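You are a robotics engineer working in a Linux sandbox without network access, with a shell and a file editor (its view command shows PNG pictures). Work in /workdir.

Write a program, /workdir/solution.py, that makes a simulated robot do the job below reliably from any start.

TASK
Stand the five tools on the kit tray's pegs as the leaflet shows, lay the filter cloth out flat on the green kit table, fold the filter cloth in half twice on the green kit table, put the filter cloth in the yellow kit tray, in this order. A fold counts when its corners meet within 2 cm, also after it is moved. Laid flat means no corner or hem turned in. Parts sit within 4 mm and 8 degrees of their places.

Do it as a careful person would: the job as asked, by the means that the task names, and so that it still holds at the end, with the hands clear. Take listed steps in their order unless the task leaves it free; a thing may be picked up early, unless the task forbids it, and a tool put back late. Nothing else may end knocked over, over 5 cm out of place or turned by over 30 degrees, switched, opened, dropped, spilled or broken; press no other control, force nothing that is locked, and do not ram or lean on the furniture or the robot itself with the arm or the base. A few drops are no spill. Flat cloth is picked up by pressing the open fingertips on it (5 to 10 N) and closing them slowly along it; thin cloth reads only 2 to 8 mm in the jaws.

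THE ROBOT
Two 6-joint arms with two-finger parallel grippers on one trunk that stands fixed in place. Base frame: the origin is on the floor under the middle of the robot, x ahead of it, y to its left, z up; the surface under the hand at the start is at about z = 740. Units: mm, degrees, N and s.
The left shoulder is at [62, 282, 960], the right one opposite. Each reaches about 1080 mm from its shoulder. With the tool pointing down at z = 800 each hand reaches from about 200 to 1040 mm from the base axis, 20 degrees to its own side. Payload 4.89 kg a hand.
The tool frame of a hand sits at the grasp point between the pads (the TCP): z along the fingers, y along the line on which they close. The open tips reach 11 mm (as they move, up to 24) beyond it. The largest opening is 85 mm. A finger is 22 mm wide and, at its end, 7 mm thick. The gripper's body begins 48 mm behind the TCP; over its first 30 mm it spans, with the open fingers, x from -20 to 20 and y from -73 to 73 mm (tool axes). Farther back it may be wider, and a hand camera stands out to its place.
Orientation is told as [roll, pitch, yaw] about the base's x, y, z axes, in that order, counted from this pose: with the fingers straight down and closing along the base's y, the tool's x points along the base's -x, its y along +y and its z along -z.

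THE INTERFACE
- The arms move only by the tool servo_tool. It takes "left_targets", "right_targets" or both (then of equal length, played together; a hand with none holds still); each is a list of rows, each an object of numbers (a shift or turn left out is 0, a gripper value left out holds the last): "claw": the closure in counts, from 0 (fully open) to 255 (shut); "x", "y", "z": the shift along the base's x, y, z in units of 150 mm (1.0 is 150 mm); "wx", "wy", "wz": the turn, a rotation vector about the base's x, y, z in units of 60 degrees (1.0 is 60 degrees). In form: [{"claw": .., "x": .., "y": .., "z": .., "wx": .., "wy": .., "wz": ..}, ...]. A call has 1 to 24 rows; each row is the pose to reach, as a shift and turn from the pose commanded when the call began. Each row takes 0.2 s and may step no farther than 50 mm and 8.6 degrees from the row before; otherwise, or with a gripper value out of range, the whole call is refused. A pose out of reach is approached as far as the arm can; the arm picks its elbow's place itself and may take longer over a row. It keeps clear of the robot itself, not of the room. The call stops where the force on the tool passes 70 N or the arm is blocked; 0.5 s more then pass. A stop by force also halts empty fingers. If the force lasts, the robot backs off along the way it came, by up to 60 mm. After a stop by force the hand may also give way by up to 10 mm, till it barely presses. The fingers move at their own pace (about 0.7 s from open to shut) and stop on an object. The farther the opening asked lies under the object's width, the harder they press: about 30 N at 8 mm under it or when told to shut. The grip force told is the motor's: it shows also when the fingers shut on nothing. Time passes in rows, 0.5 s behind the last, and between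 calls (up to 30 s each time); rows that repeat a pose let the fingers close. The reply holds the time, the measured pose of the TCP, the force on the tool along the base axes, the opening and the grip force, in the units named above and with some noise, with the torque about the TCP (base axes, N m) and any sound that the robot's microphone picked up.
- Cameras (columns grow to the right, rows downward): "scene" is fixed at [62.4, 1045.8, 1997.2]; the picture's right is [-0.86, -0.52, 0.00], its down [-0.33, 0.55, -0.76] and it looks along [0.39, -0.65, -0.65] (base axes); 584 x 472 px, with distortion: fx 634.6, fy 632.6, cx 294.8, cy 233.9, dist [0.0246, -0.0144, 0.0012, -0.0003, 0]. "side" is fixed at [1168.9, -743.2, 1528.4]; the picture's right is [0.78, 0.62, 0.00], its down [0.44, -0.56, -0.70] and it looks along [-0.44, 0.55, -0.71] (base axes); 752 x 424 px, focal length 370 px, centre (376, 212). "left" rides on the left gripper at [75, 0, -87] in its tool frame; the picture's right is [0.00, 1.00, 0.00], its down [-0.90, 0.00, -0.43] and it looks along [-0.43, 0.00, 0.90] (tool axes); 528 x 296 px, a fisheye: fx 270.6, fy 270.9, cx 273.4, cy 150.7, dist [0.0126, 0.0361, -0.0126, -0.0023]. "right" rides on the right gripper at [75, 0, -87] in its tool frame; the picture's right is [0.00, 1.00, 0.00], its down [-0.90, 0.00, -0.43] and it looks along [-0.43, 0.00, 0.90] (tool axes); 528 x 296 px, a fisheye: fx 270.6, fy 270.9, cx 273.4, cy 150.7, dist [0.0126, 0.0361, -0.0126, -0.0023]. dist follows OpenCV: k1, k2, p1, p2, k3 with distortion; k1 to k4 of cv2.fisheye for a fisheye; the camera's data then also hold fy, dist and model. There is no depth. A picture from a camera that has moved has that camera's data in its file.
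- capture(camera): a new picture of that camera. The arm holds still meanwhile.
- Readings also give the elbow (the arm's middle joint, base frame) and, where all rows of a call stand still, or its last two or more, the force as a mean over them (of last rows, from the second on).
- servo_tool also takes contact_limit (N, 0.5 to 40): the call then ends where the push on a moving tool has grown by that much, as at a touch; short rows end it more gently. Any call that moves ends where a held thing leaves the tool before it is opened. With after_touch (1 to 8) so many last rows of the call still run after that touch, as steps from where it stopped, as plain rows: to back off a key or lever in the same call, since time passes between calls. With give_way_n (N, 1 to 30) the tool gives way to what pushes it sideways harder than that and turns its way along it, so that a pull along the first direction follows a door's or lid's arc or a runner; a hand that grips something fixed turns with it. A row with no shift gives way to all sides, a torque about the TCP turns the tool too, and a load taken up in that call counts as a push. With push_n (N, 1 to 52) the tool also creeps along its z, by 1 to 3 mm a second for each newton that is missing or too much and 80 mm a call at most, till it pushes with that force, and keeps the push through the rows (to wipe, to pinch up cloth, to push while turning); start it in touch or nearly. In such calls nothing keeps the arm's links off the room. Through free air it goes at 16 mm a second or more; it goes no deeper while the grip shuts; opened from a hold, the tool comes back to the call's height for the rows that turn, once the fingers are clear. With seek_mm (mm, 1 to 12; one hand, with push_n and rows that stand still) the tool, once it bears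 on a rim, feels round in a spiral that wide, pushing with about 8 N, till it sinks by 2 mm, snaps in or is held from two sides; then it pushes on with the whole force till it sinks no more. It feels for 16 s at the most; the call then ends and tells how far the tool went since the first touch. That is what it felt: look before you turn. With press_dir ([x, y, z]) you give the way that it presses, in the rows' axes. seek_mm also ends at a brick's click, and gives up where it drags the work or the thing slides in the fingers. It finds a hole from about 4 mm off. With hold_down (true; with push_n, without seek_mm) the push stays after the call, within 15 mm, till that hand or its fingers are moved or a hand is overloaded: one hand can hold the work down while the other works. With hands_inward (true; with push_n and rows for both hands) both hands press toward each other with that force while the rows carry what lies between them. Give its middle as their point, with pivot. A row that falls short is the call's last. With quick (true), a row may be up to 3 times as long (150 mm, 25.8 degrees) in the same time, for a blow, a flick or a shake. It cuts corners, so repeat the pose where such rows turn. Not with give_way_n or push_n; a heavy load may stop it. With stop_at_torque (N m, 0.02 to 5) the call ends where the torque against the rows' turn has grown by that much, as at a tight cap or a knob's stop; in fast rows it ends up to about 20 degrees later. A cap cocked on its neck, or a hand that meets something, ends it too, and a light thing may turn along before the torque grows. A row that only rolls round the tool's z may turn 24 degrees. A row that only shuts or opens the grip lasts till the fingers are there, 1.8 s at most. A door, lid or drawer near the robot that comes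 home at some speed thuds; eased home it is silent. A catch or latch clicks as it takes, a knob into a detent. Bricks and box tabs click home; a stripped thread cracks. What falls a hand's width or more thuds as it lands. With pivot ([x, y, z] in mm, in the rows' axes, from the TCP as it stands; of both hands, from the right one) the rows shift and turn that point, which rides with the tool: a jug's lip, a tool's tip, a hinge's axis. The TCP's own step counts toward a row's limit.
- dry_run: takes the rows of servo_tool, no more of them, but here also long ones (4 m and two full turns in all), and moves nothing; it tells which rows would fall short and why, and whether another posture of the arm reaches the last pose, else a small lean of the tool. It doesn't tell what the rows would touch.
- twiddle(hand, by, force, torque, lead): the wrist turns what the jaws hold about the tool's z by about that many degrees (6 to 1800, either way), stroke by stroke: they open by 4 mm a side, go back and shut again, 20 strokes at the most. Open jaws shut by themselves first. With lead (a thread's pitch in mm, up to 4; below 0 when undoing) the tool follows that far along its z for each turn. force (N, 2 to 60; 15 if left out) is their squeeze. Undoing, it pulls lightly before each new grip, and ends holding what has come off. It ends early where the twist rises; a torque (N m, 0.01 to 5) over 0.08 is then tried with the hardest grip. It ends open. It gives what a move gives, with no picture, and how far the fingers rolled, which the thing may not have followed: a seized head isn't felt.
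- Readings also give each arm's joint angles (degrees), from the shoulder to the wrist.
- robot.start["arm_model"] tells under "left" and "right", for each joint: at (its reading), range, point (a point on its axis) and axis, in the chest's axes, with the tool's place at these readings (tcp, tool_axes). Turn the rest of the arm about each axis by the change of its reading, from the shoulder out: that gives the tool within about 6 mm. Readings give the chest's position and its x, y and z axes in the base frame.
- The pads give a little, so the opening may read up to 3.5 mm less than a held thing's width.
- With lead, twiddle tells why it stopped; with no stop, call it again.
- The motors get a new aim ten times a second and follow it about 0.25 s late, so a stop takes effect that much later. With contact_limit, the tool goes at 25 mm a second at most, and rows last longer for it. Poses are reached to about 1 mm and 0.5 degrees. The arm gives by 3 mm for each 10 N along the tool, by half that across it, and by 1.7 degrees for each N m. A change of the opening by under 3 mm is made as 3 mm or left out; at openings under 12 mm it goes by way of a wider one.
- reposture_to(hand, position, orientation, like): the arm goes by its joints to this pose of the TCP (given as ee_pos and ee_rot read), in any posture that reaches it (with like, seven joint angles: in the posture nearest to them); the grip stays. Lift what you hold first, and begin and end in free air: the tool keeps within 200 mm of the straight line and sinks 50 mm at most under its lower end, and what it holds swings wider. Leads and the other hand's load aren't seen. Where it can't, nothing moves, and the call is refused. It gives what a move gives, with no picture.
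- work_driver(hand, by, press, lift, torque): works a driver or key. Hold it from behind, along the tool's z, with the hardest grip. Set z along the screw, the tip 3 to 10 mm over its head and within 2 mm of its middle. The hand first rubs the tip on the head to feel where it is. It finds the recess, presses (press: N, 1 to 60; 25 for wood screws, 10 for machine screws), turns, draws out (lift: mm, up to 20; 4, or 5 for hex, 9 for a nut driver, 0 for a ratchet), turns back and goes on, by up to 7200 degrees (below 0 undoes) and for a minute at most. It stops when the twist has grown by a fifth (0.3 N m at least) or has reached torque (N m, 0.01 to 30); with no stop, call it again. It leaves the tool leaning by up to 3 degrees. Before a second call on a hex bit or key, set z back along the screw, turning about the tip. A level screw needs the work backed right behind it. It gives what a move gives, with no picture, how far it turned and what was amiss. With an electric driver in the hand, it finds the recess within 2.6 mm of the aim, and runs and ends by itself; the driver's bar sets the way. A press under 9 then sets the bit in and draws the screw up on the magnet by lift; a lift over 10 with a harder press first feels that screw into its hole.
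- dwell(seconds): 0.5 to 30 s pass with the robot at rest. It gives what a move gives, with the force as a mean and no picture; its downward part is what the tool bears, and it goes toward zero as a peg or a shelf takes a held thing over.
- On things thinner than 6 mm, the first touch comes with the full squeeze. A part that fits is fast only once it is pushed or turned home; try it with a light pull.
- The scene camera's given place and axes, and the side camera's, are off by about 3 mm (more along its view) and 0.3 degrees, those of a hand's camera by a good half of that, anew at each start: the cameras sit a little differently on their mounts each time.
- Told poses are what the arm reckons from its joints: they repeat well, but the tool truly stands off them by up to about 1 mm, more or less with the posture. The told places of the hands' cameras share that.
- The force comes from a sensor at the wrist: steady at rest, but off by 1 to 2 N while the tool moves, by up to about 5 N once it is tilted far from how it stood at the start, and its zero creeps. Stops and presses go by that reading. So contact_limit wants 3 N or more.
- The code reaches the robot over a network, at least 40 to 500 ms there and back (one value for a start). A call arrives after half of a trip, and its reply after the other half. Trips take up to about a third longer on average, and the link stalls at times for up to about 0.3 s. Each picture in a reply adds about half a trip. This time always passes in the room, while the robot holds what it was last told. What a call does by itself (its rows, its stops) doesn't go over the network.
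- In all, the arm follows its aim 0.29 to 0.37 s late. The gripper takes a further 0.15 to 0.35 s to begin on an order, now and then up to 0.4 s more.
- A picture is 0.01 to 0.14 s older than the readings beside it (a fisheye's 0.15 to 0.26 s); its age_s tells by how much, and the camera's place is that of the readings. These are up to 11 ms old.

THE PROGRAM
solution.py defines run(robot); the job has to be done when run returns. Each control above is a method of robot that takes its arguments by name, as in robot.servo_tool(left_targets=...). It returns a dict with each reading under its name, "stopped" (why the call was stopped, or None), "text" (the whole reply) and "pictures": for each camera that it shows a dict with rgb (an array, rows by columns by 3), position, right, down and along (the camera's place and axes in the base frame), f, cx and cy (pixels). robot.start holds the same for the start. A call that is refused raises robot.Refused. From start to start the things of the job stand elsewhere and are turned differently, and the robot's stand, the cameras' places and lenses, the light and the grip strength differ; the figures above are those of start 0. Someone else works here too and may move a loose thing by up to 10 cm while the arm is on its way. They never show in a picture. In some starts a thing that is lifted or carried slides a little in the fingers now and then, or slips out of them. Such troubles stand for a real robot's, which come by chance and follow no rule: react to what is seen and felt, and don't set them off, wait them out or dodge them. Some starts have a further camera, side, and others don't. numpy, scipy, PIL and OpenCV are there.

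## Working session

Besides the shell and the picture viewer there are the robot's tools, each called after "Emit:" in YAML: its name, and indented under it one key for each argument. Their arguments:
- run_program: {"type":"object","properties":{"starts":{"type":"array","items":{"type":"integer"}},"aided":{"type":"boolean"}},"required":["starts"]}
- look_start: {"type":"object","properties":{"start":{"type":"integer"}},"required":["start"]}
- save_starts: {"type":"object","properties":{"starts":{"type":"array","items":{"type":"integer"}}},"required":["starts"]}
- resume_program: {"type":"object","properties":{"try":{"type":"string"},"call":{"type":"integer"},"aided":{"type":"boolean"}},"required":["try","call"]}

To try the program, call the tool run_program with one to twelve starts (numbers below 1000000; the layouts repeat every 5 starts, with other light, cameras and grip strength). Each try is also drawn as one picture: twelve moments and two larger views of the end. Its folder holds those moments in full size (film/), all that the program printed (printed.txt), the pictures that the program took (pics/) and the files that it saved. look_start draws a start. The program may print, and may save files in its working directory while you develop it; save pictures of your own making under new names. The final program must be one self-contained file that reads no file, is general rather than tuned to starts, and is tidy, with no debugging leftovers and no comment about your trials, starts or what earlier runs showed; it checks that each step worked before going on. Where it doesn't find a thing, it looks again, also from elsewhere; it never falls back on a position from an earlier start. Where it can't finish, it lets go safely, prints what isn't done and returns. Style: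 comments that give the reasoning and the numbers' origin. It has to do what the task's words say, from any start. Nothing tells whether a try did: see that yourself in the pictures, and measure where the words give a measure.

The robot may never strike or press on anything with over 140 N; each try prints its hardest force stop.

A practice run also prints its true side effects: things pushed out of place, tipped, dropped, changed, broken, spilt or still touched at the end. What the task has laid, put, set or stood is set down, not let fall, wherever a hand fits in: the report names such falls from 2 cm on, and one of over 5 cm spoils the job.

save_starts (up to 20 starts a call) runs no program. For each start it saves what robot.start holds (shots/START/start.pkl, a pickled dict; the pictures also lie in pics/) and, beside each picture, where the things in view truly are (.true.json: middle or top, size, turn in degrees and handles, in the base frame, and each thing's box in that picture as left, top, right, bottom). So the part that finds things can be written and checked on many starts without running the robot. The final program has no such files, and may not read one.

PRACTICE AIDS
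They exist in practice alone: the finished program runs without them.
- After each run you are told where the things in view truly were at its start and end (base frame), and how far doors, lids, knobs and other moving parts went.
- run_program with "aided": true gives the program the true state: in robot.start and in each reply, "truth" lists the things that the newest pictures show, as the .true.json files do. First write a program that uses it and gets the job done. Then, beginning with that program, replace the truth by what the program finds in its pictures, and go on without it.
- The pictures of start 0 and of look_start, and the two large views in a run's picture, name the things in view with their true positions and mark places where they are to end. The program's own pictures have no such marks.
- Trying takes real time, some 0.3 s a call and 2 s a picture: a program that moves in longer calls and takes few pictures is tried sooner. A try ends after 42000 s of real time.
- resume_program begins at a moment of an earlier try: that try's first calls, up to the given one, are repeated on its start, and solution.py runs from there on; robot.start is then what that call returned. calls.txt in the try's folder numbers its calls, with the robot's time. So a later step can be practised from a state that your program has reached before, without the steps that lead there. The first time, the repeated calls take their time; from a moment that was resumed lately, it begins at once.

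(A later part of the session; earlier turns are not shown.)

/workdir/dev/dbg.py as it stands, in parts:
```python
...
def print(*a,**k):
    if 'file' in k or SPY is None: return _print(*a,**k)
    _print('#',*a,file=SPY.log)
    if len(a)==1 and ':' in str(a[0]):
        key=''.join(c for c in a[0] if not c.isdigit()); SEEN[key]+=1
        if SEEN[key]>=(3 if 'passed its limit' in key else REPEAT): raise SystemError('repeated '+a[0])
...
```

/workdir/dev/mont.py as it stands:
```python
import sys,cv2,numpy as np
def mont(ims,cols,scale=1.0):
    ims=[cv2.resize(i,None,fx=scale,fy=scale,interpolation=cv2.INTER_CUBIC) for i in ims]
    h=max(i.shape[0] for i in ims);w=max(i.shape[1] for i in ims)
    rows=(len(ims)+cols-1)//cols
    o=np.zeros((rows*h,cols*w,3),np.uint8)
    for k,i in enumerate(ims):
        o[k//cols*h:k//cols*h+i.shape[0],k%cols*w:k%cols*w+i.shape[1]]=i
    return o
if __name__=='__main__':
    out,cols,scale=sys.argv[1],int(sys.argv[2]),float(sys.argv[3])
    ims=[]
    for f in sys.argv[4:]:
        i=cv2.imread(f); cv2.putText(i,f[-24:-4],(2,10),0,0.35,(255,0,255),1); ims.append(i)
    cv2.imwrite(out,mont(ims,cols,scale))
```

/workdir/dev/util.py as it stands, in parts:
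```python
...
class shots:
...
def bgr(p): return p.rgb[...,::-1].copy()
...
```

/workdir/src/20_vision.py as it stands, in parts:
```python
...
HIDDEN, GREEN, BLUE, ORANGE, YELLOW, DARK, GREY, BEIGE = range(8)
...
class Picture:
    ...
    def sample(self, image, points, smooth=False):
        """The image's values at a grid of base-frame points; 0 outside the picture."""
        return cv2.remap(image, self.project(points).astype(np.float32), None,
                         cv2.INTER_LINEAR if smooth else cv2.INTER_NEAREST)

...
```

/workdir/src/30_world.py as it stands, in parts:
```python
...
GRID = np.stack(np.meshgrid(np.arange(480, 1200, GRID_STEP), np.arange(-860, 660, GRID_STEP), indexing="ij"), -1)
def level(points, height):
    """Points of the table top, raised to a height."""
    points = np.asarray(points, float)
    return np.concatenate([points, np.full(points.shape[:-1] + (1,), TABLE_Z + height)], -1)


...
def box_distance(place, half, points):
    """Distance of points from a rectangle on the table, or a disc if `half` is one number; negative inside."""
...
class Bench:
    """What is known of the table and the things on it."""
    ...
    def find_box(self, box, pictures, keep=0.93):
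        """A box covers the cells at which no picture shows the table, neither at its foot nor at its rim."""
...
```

View /workdir/runs/092_start29/film.png

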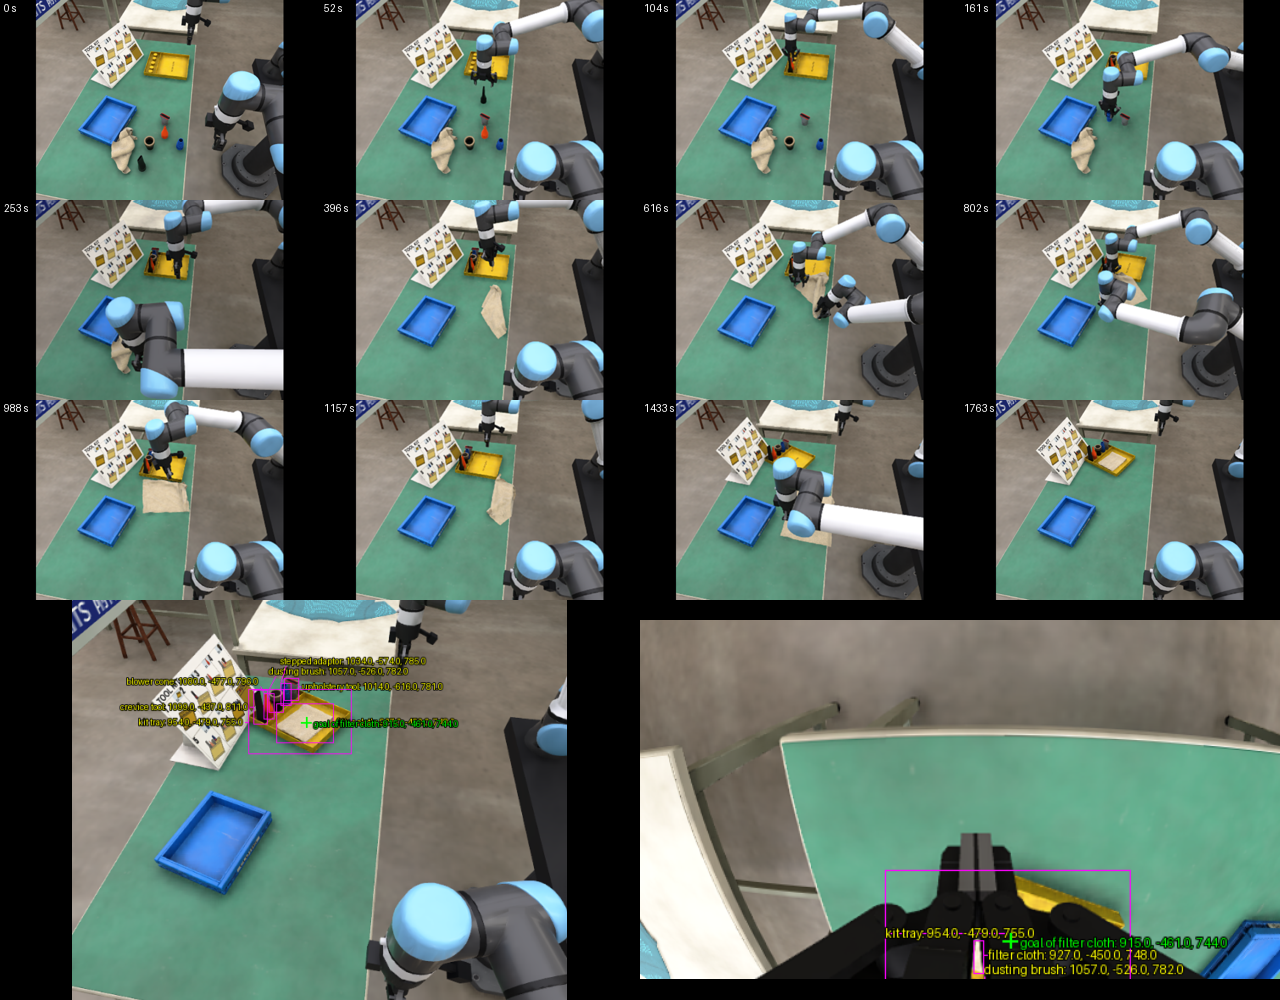

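```bash
cd /workdir; grep -E "^(12[0-9]|13[0-9]|140) " runs/092_start29/log.txt | cut -c1-200; echo; grep -n -E "gauge_box<follow|press<slide" runs/092_start29/log.txt | cut -c1-190 | awk '!/gauge_box/ || c++%4==0' | head -70
```

```text
120 t302/479 lead<touch_down L [734.7,-188.7,37.4] [0,0,0] F[0,-1,0] g1.9/20
121 t304/485 jaws<release L [734.7,-188.6,37.4] [0,0,0] F[0,-1,0] g54.8/0
122 t305/489 rise<release L [735.0,-188.3,107.7] [0,0,0] F[0,0,0] g54.8/0
123 t309/491 gauge_box<slide_bin L [800.1,206.0,259.5] [0,0,0] F[0,0,-1] g0.0/16
124 PIC 27 left gauge_box<slide_bin
125 t312/495 gauge_box<slide_bin L [800.3,67.1,260.0] [0,0,0] F[-1,-1,-1] g0.0/16
126 PIC 28 left gauge_box<slide_bin
127 t317/500 slide_bin<make_room L [950.0,135.3,81.9] [6,-2,-89] F[0,-1,0] g56.4/0
128 t319/502 slide_bin<make_room L [950.0,135.4,60.9] [6,-2,-89] F[0,-1,1] g56.4/0 stopped in row 1 (left hand): TOUCH
129 t320/503 slide_bin<make_room L [949.6,135.6,99.9] [6,-2,-89] F[0,-1,0] g56.4/0
130 t324/506 gauge_box<slide_bin L [799.3,206.8,259.7] [0,0,0] F[0,-1,-1] g0.0/16
131 PIC 29 left gauge_box<slide_bin
132 t327/510 gauge_box<slide_bin L [800.1,67.3,259.5] [0,0,0] F[0,0,0] g0.0/16
133 PIC 30 left gauge_box<slide_bin
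134 t332/515 slide_bin<make_room L [949.2,135.8,81.2] [5,-2,-89] F[0,-1,0] g55.9/0
135 t334/517 slide_bin<make_room L [950.0,135.6,60.9] [6,-2,-89] F[0,-1,0] g55.9/0 stopped in row 1 (left hand): TOUCH
136 t335/518 slide_bin<make_room L [949.0,136.8,100.5] [5,-2,-89] F[0,-1,0] g55.9/0
137 t338/521 gauge_box<slide_bin L [798.7,207.3,260.1] [0,0,0] F[0,-1,-1] g0.0/16
138 PIC 31 left gauge_box<slide_bin
139 t340/524 gauge_box<slide_bin L [799.2,67.1,259.9] [0,0,0] F[0,-1,0] g0.0/16
140 PIC 32 left gauge_box<slide_bin

166:145 t352/537 gauge_box<follow_boxes L [799.3,205.1,258.9] [0,0,0] F[0,-1,-1] g0.0/17 R [600.6,-519.8,249.7] [0,0,0] F[1,0,-1] g0.0/16
192:166 t403/702 gauge_box<follow_boxes L [800.3,206.3,260.0] [0,0,0] F[-1,-1,-1] g0.0/16 R [601.0,-519.5,250.2] [0,0,0] F[0,0,-1] g0.0/16
216:186 t451/841 gauge_box<follow_boxes L [799.6,207.4,260.5] [0,0,0] F[0,0,0] g0.0/15 R [600.5,-518.9,249.5] [0,0,0] F[0,1,0] g0.0/14
223:191 t463/867 press<slide L [838.1,-81.3,24.7] [4,-2,-90] F[-2,-1,7] g0.0/15 R [790.9,-340.5,30.6] [0,0,-90] F[-1,0,5] g0.0/14
233:199 t484/902 press<slide L [902.0,-76.2,25.8] [14,-8,-91] F[-1,0,6] g0.0/14 R [861.4,-350.4,30.3] [0,0,-90] F[-4,1,5] g0.0/14
262:223 t544/1002 gauge_box<follow_boxes L [799.9,206.2,259.8] [0,0,0] F[-1,0,0] g0.0/14 R [599.9,-519.2,249.7] [0,0,0] F[0,0,-1] g0.0/16
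287:244 t594/1138 gauge_box<follow_boxes L [800.0,205.7,259.3] [0,0,0] F[-1,-1,0] g0.0/15 R [600.8,-518.6,249.7] [0,0,0] F[0,1,0] g0.0/11
335:282 t684/1316 gauge_box<follow_boxes L [799.5,206.5,259.9] [0,0,0] F[-1,0,-1] g0.0/14 R [599.7,-520.1,250.3] [0,0,0] F[0,0,0] g0.0/15
342:287 t695/1337 press<slide L [791.1,141.8,24.6] [0,0,-90] F[-2,0,7] g0.0/14 R [783.3,-180.9,26.0] [0,0,-90] F[-1,0,6] g0.0/15
349:294 t710/1352 gauge_box<follow_boxes L [799.8,208.0,260.2] [0,0,0] F[0,0,0] g0.0/14 R [600.8,-518.8,249.8] [0,0,0] F[1,1,0] g0.0/15
372:313 t762/1547 gauge_box<follow_boxes L [800.0,206.5,260.2] [0,0,0] F[-1,0,0] g0.0/15 R [600.0,-520.4,250.3] [0,0,0] F[1,1,0] g0.0/15
379:318 t775/1588 press<slide L [782.3,27.5,24.8] [0,0,-90] F[-2,0,6] g0.0/15 R [796.4,-302.6,30.0] [0,0,-90] F[-2,0,6] g0.0/15
386:325 t789/1607 gauge_box<follow_boxes L [800.0,206.6,259.7] [0,0,0] F[-1,0,0] g0.0/15 R [599.7,-520.9,250.2] [0,0,0] F[1,1,0] g0.0/14
393:330 t802/1644 press<slide L [855.6,18.1,24.5] [0,0,-90] F[-2,0,7] g0.0/15 R [894.0,-305.7,30.2] [0,0,-90] F[-3,1,6] g0.0/15
400:337 t816/1664 gauge_box<follow_boxes R [800.1,-355.7,261.1] [0,0,0] F[0,1,0] g0.0/15
404:341 t823/1671 gauge_box<follow_boxes L [799.9,207.9,260.8] [0,0,0] F[0,0,0] g0.0/15 R [600.2,-520.1,250.5] [0,0,0] F[0,1,0] g0.0/15
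431:363 t877/1807 gauge_box<follow_boxes L [800.5,207.4,259.3] [0,0,0] F[0,0,0] g0.0/14 R [600.1,-520.5,249.7] [0,0,0] F[0,1,0] g0.0/15
461:388 t938/2030 gauge_box<follow_boxes L [799.3,208.1,260.8] [0,0,0] F[0,0,-1] g0.0/15 R [600.8,-519.4,250.2] [0,0,0] F[1,1,0] g0.0/14 stops so far: 1, the hardest at 73 N
486:409 t993/2212 gauge_box<follow_boxes L [799.7,208.5,258.5] [0,0,0] F[-1,0,0] g0.0/15 R [600.6,-518.1,249.9] [0,0,0] F[1,1,0] g0.0/16 stops so far: 1, the hardest at 73 N
493:414 t1004/2233 press<slide L [892.3,1.5,24.9] [4,-2,-90] F[-2,0,5] g0.0/15 R [951.8,-233.1,25.5] [0,0,-90] F[-1,1,6] g0.0/16 stops so far: 1, the hardest at 73 N
500:421 t1019/2252 gauge_box<follow_boxes L [799.7,206.7,260.3] [0,0,0] F[-1,0,-1] g0.0/14 R [599.8,-519.9,250.6] [0,0,0] F[1,1,0] g0.0/16 stops so far: 1, the hardest at 73 N
527:443 t1062/2306 gauge_box<follow_boxes L [799.6,206.7,259.7] [0,0,0] F[-1,0,0] g0.0/16 R [600.9,-518.8,250.3] [0,0,0] F[1,1,0] g0.0/13 stops so far: 1, the hardest at 73 N
553:464 t1112/2447 gauge_box<follow_boxes L [800.0,207.6,259.8] [0,0,0] F[-1,0,0] g0.0/16 R [599.5,-520.3,250.4] [0,0,0] F[1,0,0] g0.0/16 stops so far: 1, the hardest at 73 N
577:484 t1157/2617 gauge_box<follow_boxes R [799.6,-340.4,261.5] [0,0,0] F[0,1,1] g0.0/15 stops so far: 1, the hardest at 73 N
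581:488 t1163/2625 gauge_box<follow_boxes L [799.8,207.1,259.3] [0,0,0] F[0,0,0] g0.0/15 R [600.1,-520.1,250.6] [0,0,0] F[1,1,0] g0.0/15 stops so far: 1, the hardest at 73 N
588:493 t1175/2663 press<slide L [788.5,9.0,25.3] [0,0,-90] F[-2,0,6] g0.0/15 R [778.8,-281.2,26.8] [0,0,-90] F[-3,2,7] g0.0/15 stops so far: 1, the hardest at 73 N
595:500 t1190/2683 gauge_box<follow_boxes R [799.7,-359.7,259.4] [0,0,0] F[1,1,0] g0.0/15 stops so far: 1, the hardest at 73 N
599:504 t1196/2691 gauge_box<follow_boxes L [799.5,207.4,260.3] [0,0,0] F[-1,0,-1] g0.0/14 R [600.1,-519.3,249.3] [0,0,0] F[1,0,0] g0.0/15 stops so far: 1, the hardest at 73 N
606:509 t1208/2740 press<slide L [886.2,0.1,25.9] [4,-2,-90] F[-3,0,8] g0.0/15 R [852.5,-290.4,27.2] [0,0,-90] F[-2,2,6] g0.0/15 stops so far: 1, the hardest at 73 N
613:516 t1223/2763 gauge_box<follow_boxes R [799.5,-388.5,259.9] [0,0,0] F[1,1,0] g0.0/15 stops so far: 1, the hardest at 73 N
617:520 t1230/2772 gauge_box<follow_boxes L [800.4,207.6,260.0] [0,0,0] F[-1,0,0] g0.0/15 R [599.8,-520.0,249.8] [0,0,0] F[1,0,-1] g0.0/15 stops so far: 1, the hardest at 73 N
642:541 t1279/2924 gauge_box<follow_boxes L [799.9,206.7,259.7] [0,0,0] F[-1,0,0] g0.0/16 R [600.2,-518.7,250.3] [0,0,0] F[1,1,0] g0.0/16 stops so far: 1, the hardest at 73 N
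664:559 t1321/3014 gauge_box<follow_boxes L [800.7,207.3,259.8] [0,0,0] F[-1,0,0] g0.0/16 R [599.8,-520.9,250.3] [0,0,0] F[1,1,0] g0.0/16 stops so far: 1, the hardest at 73 N
671:564 t1332/3042 press<slide L [884.7,-1.3,24.6] [4,-2,-90] F[-2,-1,6] g0.0/16 R [905.3,-280.3,25.2] [0,0,-90] F[-1,1,5] g0.0/16 stops so far: 1, the hardest at 73 N
678:571 t1348/3065 gauge_box<follow_boxes L [800.1,207.0,259.5] [0,0,0] F[-1,0,0] g0.0/16 R [599.8,-521.1,250.7] [0,0,0] F[1,0,1] g0.0/16 stops so far: 1, the hardest at 73 N
685:576 t1363/3101 press<slide L [617.0,173.1,25.6] [0,-8,-90] F[-1,-1,5] g0.0/16 R [617.9,-127.6,26.3] [0,-7,90] F[0,-1,7] g0.0/16 stops so far: 1, the hardest at 73 N
692:583 t1380/3123 gauge_box<follow_boxes L [799.5,207.5,260.0] [0,0,0] F[-2,0,0] g0.0/16 R [600.2,-520.0,250.7] [0,0,0] F[1,1,0] g0.0/16 stops so far: 1, the hardest at 73 N
698:588 t1390/3140 press<slide L [617.6,174.6,25.7] [0,-8,-90] F[0,-1,6] g0.0/16 R [617.9,-126.2,26.5] [0,-8,90] F[1,0,5] g0.0/16 stops so far: 1, the hardest at 73 N
705:595 t1407/3161 gauge_box<follow_boxes L [800.2,206.4,260.0] [0,0,0] F[-2,0,0] g0.0/16 R [599.6,-520.7,250.3] [0,0,0] F[1,0,-1] g0.0/16 stops so far: 1, the hardest at 73 N
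711:600 t1416/3178 press<slide L [618.3,174.1,25.8] [0,-8,-90] F[0,0,5] g0.0/16 R [616.9,-126.5,26.3] [0,-8,90] F[-1,1,7] g0.0/16 stops so far: 1, the hardest at 73 N
718:607 t1433/3198 gauge_box<follow_boxes L [799.9,206.6,259.8] [0,0,0] F[-2,0,0] g0.0/16 R [600.3,-520.0,250.3] [0,0,0] F[1,1,0] g0.0/16 stops so far: 1, the hardest at 73 N
734:621 t1455/3226 gauge_box<follow_boxes L [799.9,206.1,260.2] [0,0,0] F[-1,0,0] g0.0/15 R [600.2,-520.5,250.5] [0,0,0] F[0,0,0] g0.0/16 stops so far: 1, the hardest at 73 N
741:626 t1466/3253 press<slide L [890.7,159.8,24.7] [0,0,-90] F[-3,1,7] g0.0/15 R [884.4,-139.1,25.5] [0,0,-90] F[-1,1,6] g0.0/16 stops so far: 1, the hardest at 73 N
748:633 t1481/3274 gauge_box<follow_boxes L [800.2,206.0,259.8] [0,0,0] F[-1,0,0] g0.0/15 R [599.7,-518.8,249.6] [0,0,0] F[0,0,0] g0.0/16 stops so far: 1, the hardest at 73 N
754:638 t1495/3304 press<slide L [618.1,178.5,25.8] [0,-8,-90] F[0,0,7] g0.0/15 R [618.0,-123.2,26.4] [-1,-8,90] F[2,1,6] g0.0/16 stops so far: 1, the hardest at 73 N
761:645 t1512/3324 gauge_box<follow_boxes L [800.8,208.9,259.9] [0,0,0] F[-1,0,0] g0.0/15 R [600.5,-519.3,250.1] [0,0,0] F[0,0,0] g0.0/16 stops so far: 1, the hardest at 73 N
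778:661 t1552/3406 gauge_box<follow_boxes L [800.6,207.3,259.5] [0,0,0] F[-1,0,0] g0.0/16 R [599.6,-520.0,250.2] [0,0,0] F[0,0,-1] g0.0/16 stops so far: 1, the hardest at 73 N
784:666 t1563/3430 press<slide L [618.5,180.4,25.6] [0,-8,-90] F[0,0,6] g0.0/16 R [618.2,-131.7,26.6] [0,-8,90] F[2,1,6] g0.0/16 stops so far: 1, the hardest at 73 N
791:673 t1580/3454 gauge_box<follow_boxes L [800.2,205.7,259.5] [0,0,0] F[-2,0,0] g0.0/17 R [600.8,-518.4,250.3] [0,0,0] F[0,0,0] g0.0/16 stops so far: 1, the hardest at 73 N
815:692 t1622/3553 gauge_box<follow_boxes L [800.3,205.9,259.9] [0,0,0] F[-1,0,0] g0.0/16 R [599.3,-520.0,249.5] [0,0,0] F[1,0,-1] g0.0/16 stops so far: 1, the hardest at 73 N
821:697 t1636/3595 press<slide L [666.0,-31.3,25.0] [0,0,0] F[0,2,6] g30.4/1 R [841.3,-127.3,25.6] [0,0,90] F[0,0,5] g30.0/0 stops so far: 1, the hardest at 73 N
828:704 t1653/3613 gauge_box<follow_boxes L [800.0,207.1,260.1] [0,0,0] F[-1,1,1] g0.0/16 R [599.6,-518.3,249.7] [0,0,0] F[1,0,-1] g0.0/16 stops so far: 1, the hardest at 73 N
852:723 t1698/3709 gauge_box<follow_boxes L [799.9,207.0,259.8] [0,0,0] F[-1,0,0] g0.0/16 R [601.0,-520.2,250.4] [0,0,0] F[0,0,0] g0.0/15 stops so far: 1, the hardest at 73 N
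858:728 t1711/3756 press<slide R [662.4,1.5,19.5] [0,0,0] F[2,0,6] g70.3/2 stops so far: 1, the hardest at 73 N
```

```bash
cd /workdir/dev; python3 seq.py 92 29 0 170; grep -h -E "slide_bin" ../runs/091_start*/log.txt ../runs/088_start19/log.txt ../runs/092_start32/log.txt | grep -v gauge | cut -c1-150 | head -40
```

```text
151 t326/589 slide_bin<make_room L [849.7,224.5,80.4] [0,0,-87] F[0,0,-1] g56.4/0
152 t328/591 slide_bin<make_room L [849.8,224.5,50.5] [0,0,-87] F[0,0,0] g56.4/0
153 t329/593 jaws<slide_bin L [849.9,225.0,50.5] [0,0,-87] F[0,1,0] g17.3/32
154 t332/598 slide_bin<make_room L [857.2,378.6,50.3] [0,0,-90] F[0,-1,0] g16.7/31
155 t333/600 jaws<slide_bin L [857.3,378.8,50.3] [0,0,-90] F[0,0,-1] g46.2/0
156 t334/601 slide_bin<make_room L [857.3,378.8,89.7] [0,0,-90] F[0,0,-1] g46.2/0
332 t732/1627 slide_bin<put_bin_back L [857.2,375.9,81.6] [0,0,-90] F[0,0,-1] g55.8/0
333 t734/1629 slide_bin<put_bin_back L [856.9,375.8,51.4] [0,0,-90] F[0,1,0] g55.8/0
334 t735/1631 jaws<slide_bin L [856.9,375.8,51.3] [0,0,-90] F[-1,0,0] g16.7/32
335 t738/1635 slide_bin<put_bin_back L [850.0,224.6,51.0] [0,0,-88] F[-1,0,0] g16.7/33
336 t739/1636 jaws<slide_bin L [849.6,224.8,51.0] [0,0,-88] F[-1,1,-1] g46.2/0
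337 t740/1637 slide_bin<put_bin_back L [849.1,224.7,91.5] [0,0,-88] F[0,1,-1] g46.2/0
151 t360/618 slide_bin<make_room L [832.6,172.1,80.3] [0,0,-90] F[0,-1,0] g56.3/0
152 t363/620 slide_bin<make_room L [832.6,172.3,50.6] [0,0,-90] F[0,0,0] g56.3/0
153 t365/623 jaws<slide_bin L [832.4,172.3,50.5] [0,0,-90] F[0,0,0] g17.3/29
154 t368/628 slide_bin<make_room L [857.1,385.6,50.3] [0,0,-90] F[-1,-1,0] g16.6/29
155 t370/630 jaws<slide_bin L [857.2,385.6,50.3] [0,0,-90] F[-1,-1,-1] g46.4/0
156 t371/631 slide_bin<make_room L [856.9,385.5,90.5] [0,0,-90] F[0,0,-1] g46.4/0
308 t743/1704 slide_bin<put_bin_back L [857.7,385.6,80.5] [0,0,-90] F[0,-1,0] g56.0/0
309 t745/1706 slide_bin<put_bin_back L [857.3,385.1,50.4] [0,0,-90] F[-1,0,0] g56.0/0
310 t747/1708 jaws<slide_bin L [857.2,385.1,50.3] [0,0,-90] F[0,0,0] g16.6/25
311 t750/1712 slide_bin<put_bin_back L [833.0,172.5,50.0] [0,0,-90] F[0,0,0] g16.6/25
312 t752/1714 jaws<slide_bin L [833.0,172.4,50.0] [0,0,-90] F[0,0,-1] g45.4/0
313 t753/1715 slide_bin<put_bin_back L [833.0,172.2,90.2] [0,0,-90] F[0,-1,-2] g45.4/0
131 t362/558 slide_bin<make_room L [958.5,143.0,81.7] [8,-1,-96] F[0,0,1] g55.6/0
132 t364/560 slide_bin<make_room L [958.9,142.6,51.4] [6,-1,-96] F[0,0,1] g55.6/0
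133 t366/562 jaws<slide_bin L [957.9,143.2,53.1] [6,-1,-97] F[1,0,4] g17.7/30
134 t370/567 slide_bin<make_room L [857.0,379.3,51.1] [0,0,-90] F[0,-1,0] g16.8/29
135 t373/569 jaws<slide_bin L [857.1,379.4,51.1] [0,0,-90] F[1,0,0] g46.4/0
136 t374/570 slide_bin<make_room L [856.9,379.2,91.0] [0,0,-90] F[0,0,0] g46.4/0
371 t1015/2120 slide_bin<put_bin_back L [857.5,379.0,80.7] [0,0,-90] F[0,1,1] g56.4/0
372 t1017/2121 slide_bin<put_bin_back L [857.0,379.2,50.8] [0,0,-90] F[0,1,0] g56.4/0
373 t1019/2123 jaws<slide_bin L [856.8,379.2,50.7] [0,0,-90] F[0,1,1] g16.8/32
374 t1024/2129 slide_bin<put_bin_back L [959.5,143.3,51.5] [6,-1,-96] F[0,1,0] g16.8/31
375 t1027/2131 jaws<slide_bin L [959.4,143.2,51.2] [6,-1,-96] F[0,1,1] g46.4/0
376 t1028/2132 slide_bin<put_bin_back L [958.6,142.6,91.4] [6,-1,-96] F[0,1,0] g46.4/0
153 t381/740 slide_bin<make_room L [899.9,115.3,81.5] [0,0,-63] F[0,0,0] g55.4/0
154 t383/741 slide_bin<make_room L [899.7,115.0,51.1] [0,0,-63] F[1,0,0] g55.4/0
155 t385/743 jaws<slide_bin L [899.7,115.0,51.4] [0,0,-63] F[0,0,1] g17.2/31
156 t389/747 slide_bin<make_room L [856.3,385.7,50.8] [0,0,-90] F[0,-1,-1] g16.8/32
```

View /workdir/tmp/a.png

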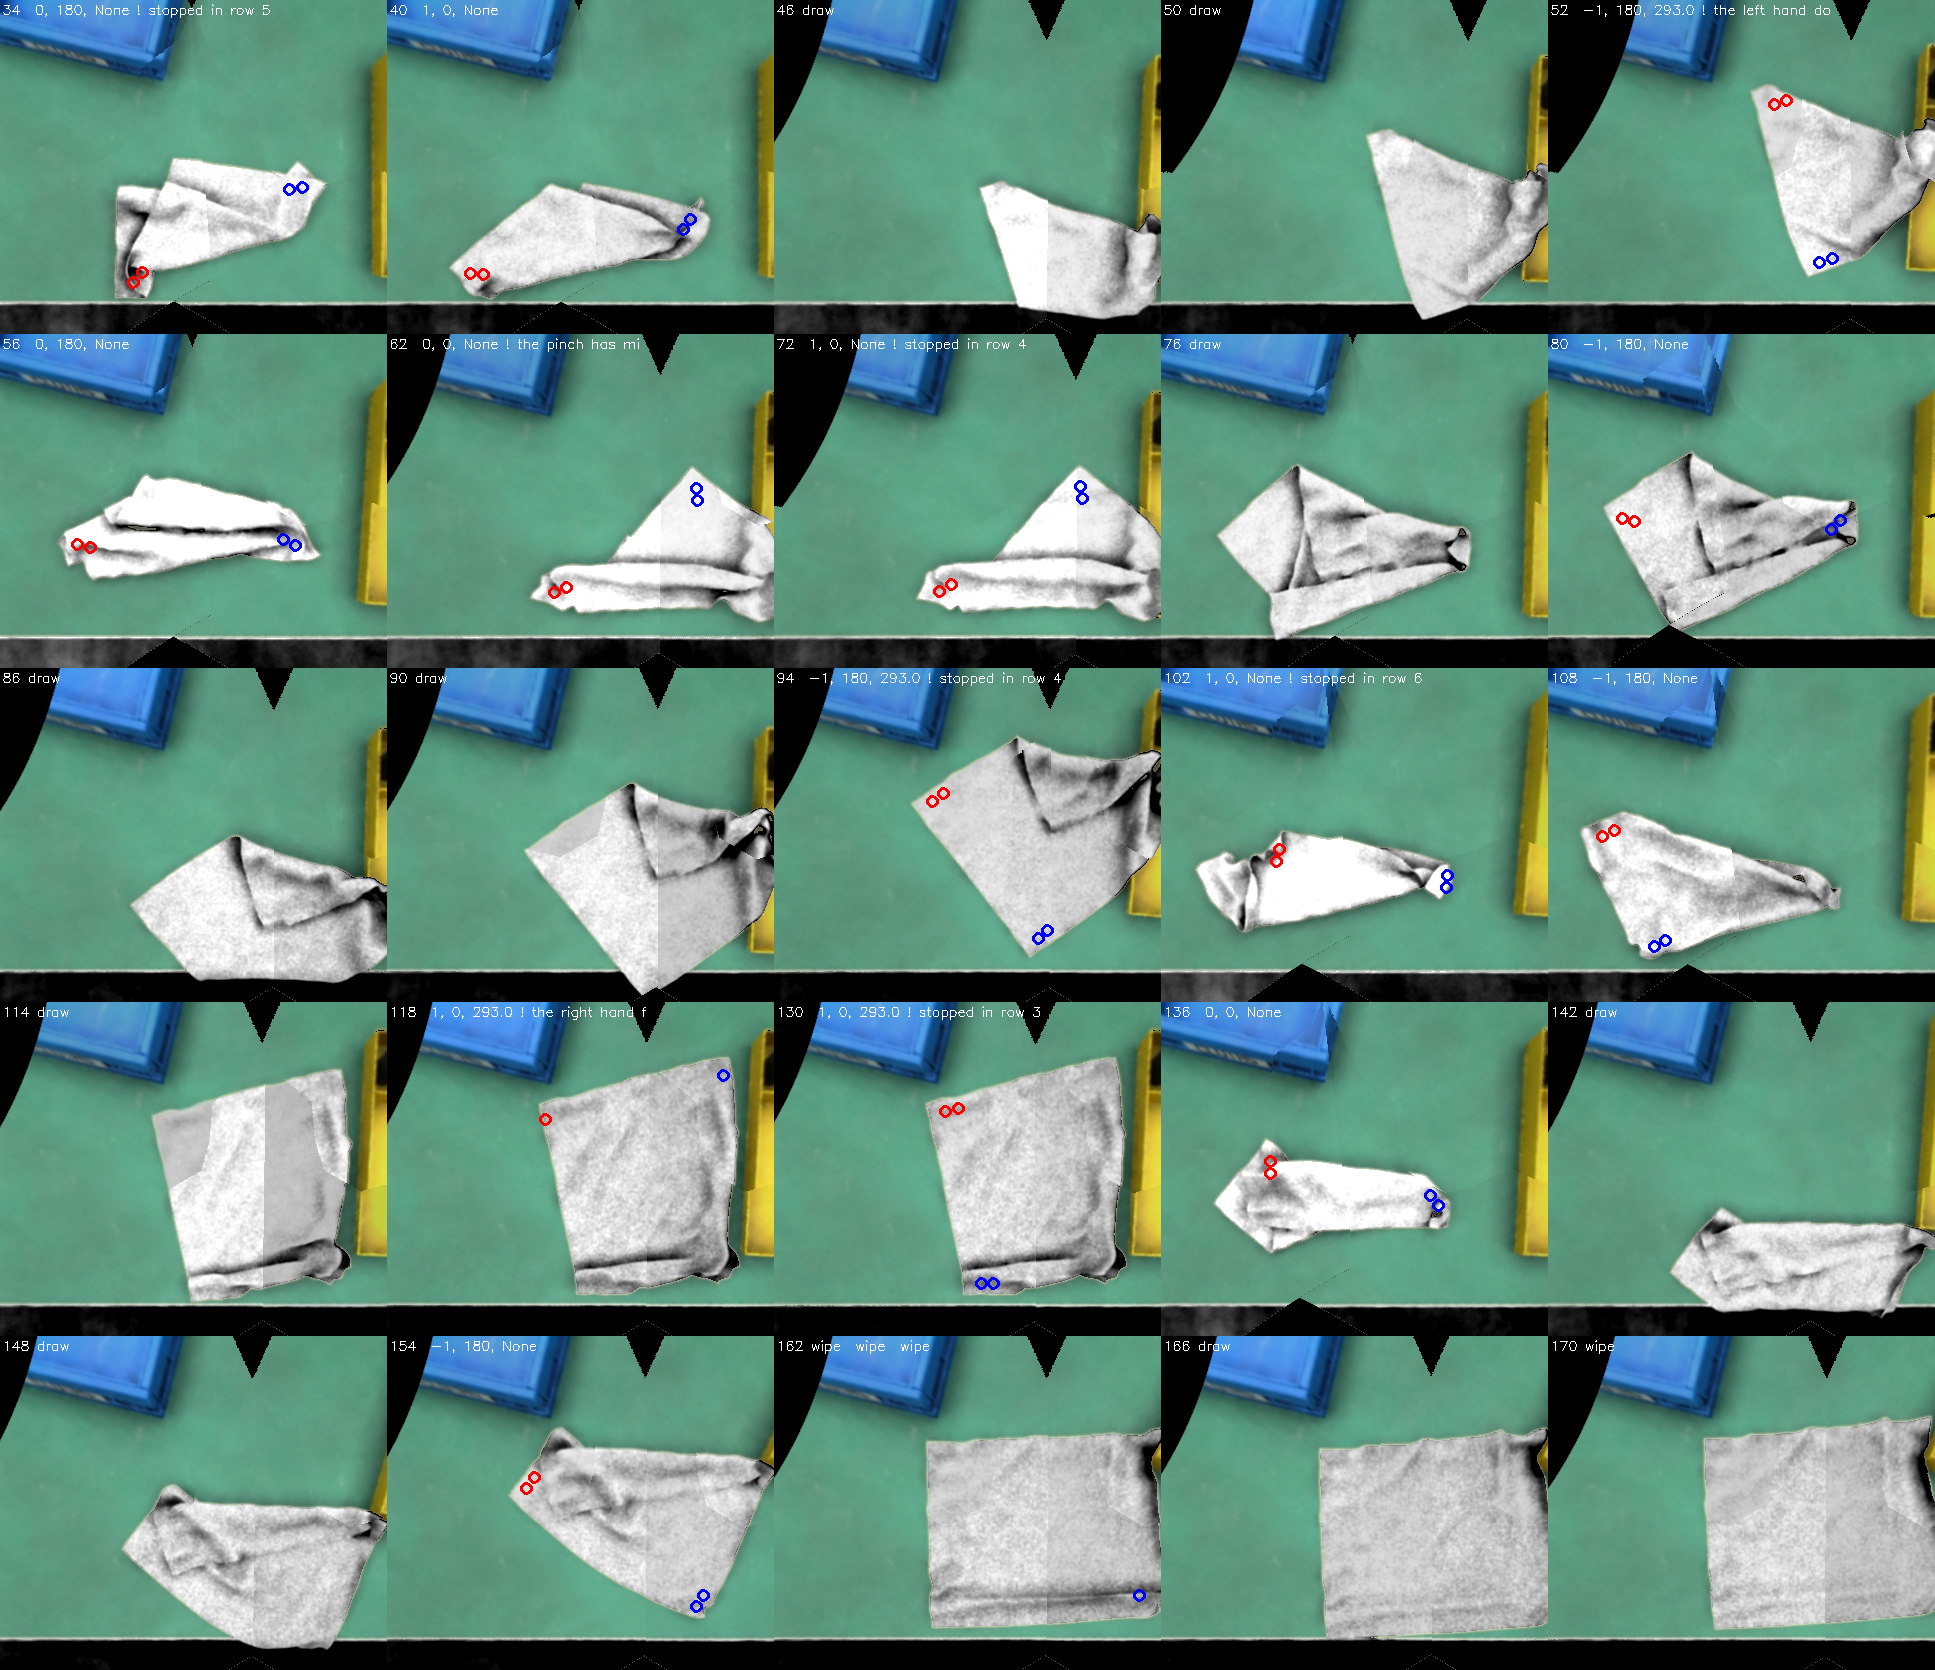

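```bash
cd /workdir; grep -E -A1 "press<pinch" runs/092_start29/log.txt | grep -v "^--" | sed 's/stops so far.*hardest at 73 N//' | cut -c1-215; cd dev; python3 - <<'E'
from util import *
S=shots(92,'29')
class R: pass
b=Bench(R()); b.top=(GRID[...,0]>603)&(GRID[...,1]>-736)&(GRID[...,1]<536)
for k,m in enumerate(S.meta[:35]):
    print(k,m['cam'],m['where'],end='; ')
ims=[]
for ks in ((0,1,2,3),(27,28),(35,36)):
    P=[S[k] for k in ks]; b.bin.place=None; print(ks,b.find_box(b.bin,P))
    seen=np.array([p.sample(p.classes,level(GRID,h)) for p in P for h in (0.,45.)])
    table=(seen==GREEN).any(0); col=(seen==BLUE).any(0)&~table&b.top
    im=np.zeros(GRID.shape[:2]+(3,),np.uint8); im[table]=(0,140,0); im[col]=(255,0,0)
    for pl,c in (((1054.1,136.6,.8),(0,0,255)),((1068.4,120.1,-13.8),(0,255,255))):
        d=box_distance(np.array(pl),b.bin.half,GRID); im[abs(d)<3]=c
        print(pl,(np.clip(.5-d/6,0,1)*(1.*col-table)).sum())
    ims.append(cv2.resize(im[60:,120:210][::-1,::-1],None,fx=5,fy=5,interpolation=0)[:300,:450])
for k in (27,28,35): ims.append(cv2.resize(bgr(S[k]),(450,300)))
cv2.imwrite('/workdir/tmp/a.png',mont(ims,3))
E
```

```text
153 t371/584 press<pinch L [651.1,46.0,26.4] [0,0,-135] F[-1,0,8] g6.5/5 R [776.2,-174.1,27.6] [0,0,8] F[1,-1,8] g4.0/20
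154 t372/594 lead<lay_open L [644.3,2.6,160.7] [0,0,-135] F[0,-1,-1] g0.0/16 R [770.3,-216.7,160.8] [0,0,8] F[0,0,-1] g4.0/20 stopped in row 5 (left hand): the held thing left the tool
174 t419/738 press<pinch L [647.9,114.9,26.1] [0,-16,-8] F[1,0,5] g1.2/19 R [715.5,-185.3,27.2] [0,0,-122] F[2,-1,6] g3.6/19
175 t422/754 lead<lay_open L [697.2,4.9,348.0] [0,-16,-19] F[0,-1,0] g1.2/19 R [702.2,-301.6,345.6] [0,0,-134] F[1,0,0] g3.1/20
210 t509/934 press<pinch L [909.3,-98.2,27.1] [0,28,-165] F[1,1,8] g8.4/15 R [672.7,-166.0,26.2] [0,-4,19] F[0,2,6] g2.4/20
211 t514/947 lead<lay_open L [700.0,-31.4,347.3] [7,23,-88] F[0,-1,-1] g3.1/5 R [703.5,-279.0,347.3] [0,-4,94] F[0,0,-1] g2.4/20
231 t561/1038 press<pinch L [739.9,124.3,25.6] [0,0,-16] F[-1,-1,8] g4.3/5 R [751.4,-164.6,26.4] [0,0,-25] F[-2,0,7] g3.6/20
232 t564/1047 lead<lay_open L [702.8,-4.7,344.9] [0,0,-18] F[-1,0,-1] g4.0/4 R [702.8,-293.6,345.9] [0,0,-27] F[0,0,-1] g3.6/19
252 t612/1172 press<pinch L [680.2,-9.3,27.2] [0,-28,22] F[0,1,8] g0.0/16 R [810.2,-206.3,26.6] [0,8,-84] F[2,1,7] g2.4/20
# filter cloth: the pinch has missed the cloth
269 t650/1226 press<pinch L [683.6,-5.8,26.8] [0,-32,29] F[0,1,8] g6.5/3 R [813.1,-203.0,26.1] [0,4,-87] F[2,1,7] g2.4/20
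270 t651/1233 lead<lay_open L [663.3,-24.9,137.6] [0,-32,29] F[1,0,0] g0.0/16 R [790.1,-221.9,134.8] [0,4,-87] F[0,0,-1] g2.4/20 stopped in row 4 (left hand): the held thing left the tool
302 t730/1390 press<pinch L [779.1,130.0,26.9] [0,-24,-14] F[1,1,7] g2.4/20 R [766.4,-165.5,25.2] [0,0,-131] F[2,-1,7] g6.5/9
303 t733/1406 lead<lay_open L [693.9,-1.5,348.7] [0,-24,-10] F[0,0,0] g2.4/20 R [702.8,-296.0,346.0] [0,0,-127] F[0,1,0] g6.5/10
349 t842/1706 press<pinch L [871.8,6.3,25.0] [0,0,-143] F[-1,2,8] g5.5/3 R [666.2,-150.4,25.6] [0,0,37] F[1,2,6] g2.4/20
350 t844/1713 lead<lay_open L [843.0,-20.9,143.3] [0,0,-143] F[-1,0,0] g0.0/16 R [637.8,-179.6,144.5] [0,0,37] F[1,0,0] g2.4/20 stopped in row 4 (left hand): the held thing left the tool
371 t894/1847 press<pinch L [769.3,86.1,26.3] [0,-8,-99] F[1,-1,7] g2.9/20 R [730.1,-167.6,26.1] [0,36,-99] F[6,0,8] g11.2/17
372 t897/1862 lead<lay_open L [702.2,-11.0,347.2] [0,-8,-90] F[0,0,-1] g2.9/20 R [701.9,-266.8,348.4] [0,36,-90] F[2,0,0] g8.4/12
396 t956/2073 press<pinch L [815.8,160.6,24.9] [0,0,-154] F[-1,2,7] g4.0/2 R [651.2,84.2,27.5] [0,0,26] F[0,2,8] g3.6/20 
397 t961/2103 lead<lay_open L [703.2,-42.5,345.4] [0,0,-90] F[0,-1,0] g2.4/19 R [703.9,-227.0,345.9] [0,0,91] F[1,1,0] g3.1/20 
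451 t1080/2348 press<pinch L [899.8,-16.4,25.8] [0,-8,12] F[-1,2,7] g7.6/3 R [638.3,-69.3,26.7] [0,0,1] F[1,2,7] g6.8/5 
452 t1082/2356 lead<lay_open L [878.1,-43.6,109.9] [-2,-10,12] F[0,0,0] g0.0/15 R [615.2,-100.7,109.8] [0,0,1] F[1,1,0] g2.9/20  stopped in row 3 (left hand): the held thing left the tool
472 t1129/2491 press<pinch L [802.7,95.5,26.2] [0,-8,-85] F[0,0,7] g4.8/19 R [769.6,-144.1,27.6] [0,36,-49] F[0,-1,9] g3.6/7 
473 t1132/2512 lead<lay_open L [701.3,-16.5,347.3] [0,-8,-75] F[0,0,0] g4.8/19 R [714.1,-257.1,348.4] [0,36,-39] F[1,0,-1] g3.1/6 
528 t1247/2811 press<pinch L [847.9,39.2,24.9] [0,0,-129] F[-2,1,7] g2.4/19 R [670.1,-214.3,25.5] [0,0,-123] F[-1,1,7] g6.5/4 
529 t1250/2827 lead<lay_open L [702.8,4.5,285.6] [0,0,-94] F[-1,0,0] g2.4/20 R [703.3,-304.0,287.5] [0,0,-88] F[0,1,-1] g2.4/20 
548 t1297/2967 press<pinch R [671.4,-288.6,26.1] [0,0,-42] F[0,-1,7] g2.4/2 
549 t1301/2981 press<unpinch R [655.0,-305.8,23.0] [0,0,-42] F[1,1,3] g48.0/0 
0 left look_over<survey; 1 right look_over<survey; 2 left look_over<survey; 3 right look_over<survey; 4 right gauge_tray<stand; 5 right gauge_tray<stand; 6 right gauge_tray<stand; 7 left pick<pass_over; 8 right pick<put_on_peg; 9 right put_on_peg<stand; 10 right pick<put_on_peg; 11 right put_on_peg<stand; 12 right pick<put_on_peg; 13 right put_on_peg<stand; 14 right pick<put_on_peg; 15 right put_on_peg<stand; 16 right pick<put_on_peg; 17 right put_on_peg<stand; 18 right misplaced<stand_all; 19 right misplaced<stand_all; 20 left gauge_box<empty_bin; 21 left gauge_box<empty_bin; 22 left look_over<search; 23 right look_over<search; 24 left look_over<search; 25 right look_over<search; 26 left take_heap<empty_bin; 27 left gauge_box<slide_bin; 28 left gauge_box<slide_bin; 29 left gauge_box<slide_bin; 30 left gauge_box<slide_bin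; 31 left gauge_box<slide_bin; 32 left gauge_box<slide_bin; 33 right overview<advance; 34 right overview<advance; (0, 1, 2, 3) [1061.9  132.4   -5.2]
(1054.1, 136.6, 0.8) 971.996931503634
(1068.4, 120.1, -13.8) 931.4518020104134
(27, 28) None
(1054.1, 136.6, 0.8) 136.7834715541241
(1068.4, 120.1, -13.8) 276.2462987064046
(35, 36) None
(1054.1, 136.6, 0.8) 127.8749934348541
(1068.4, 120.1, -13.8) 262.98591511278966
```

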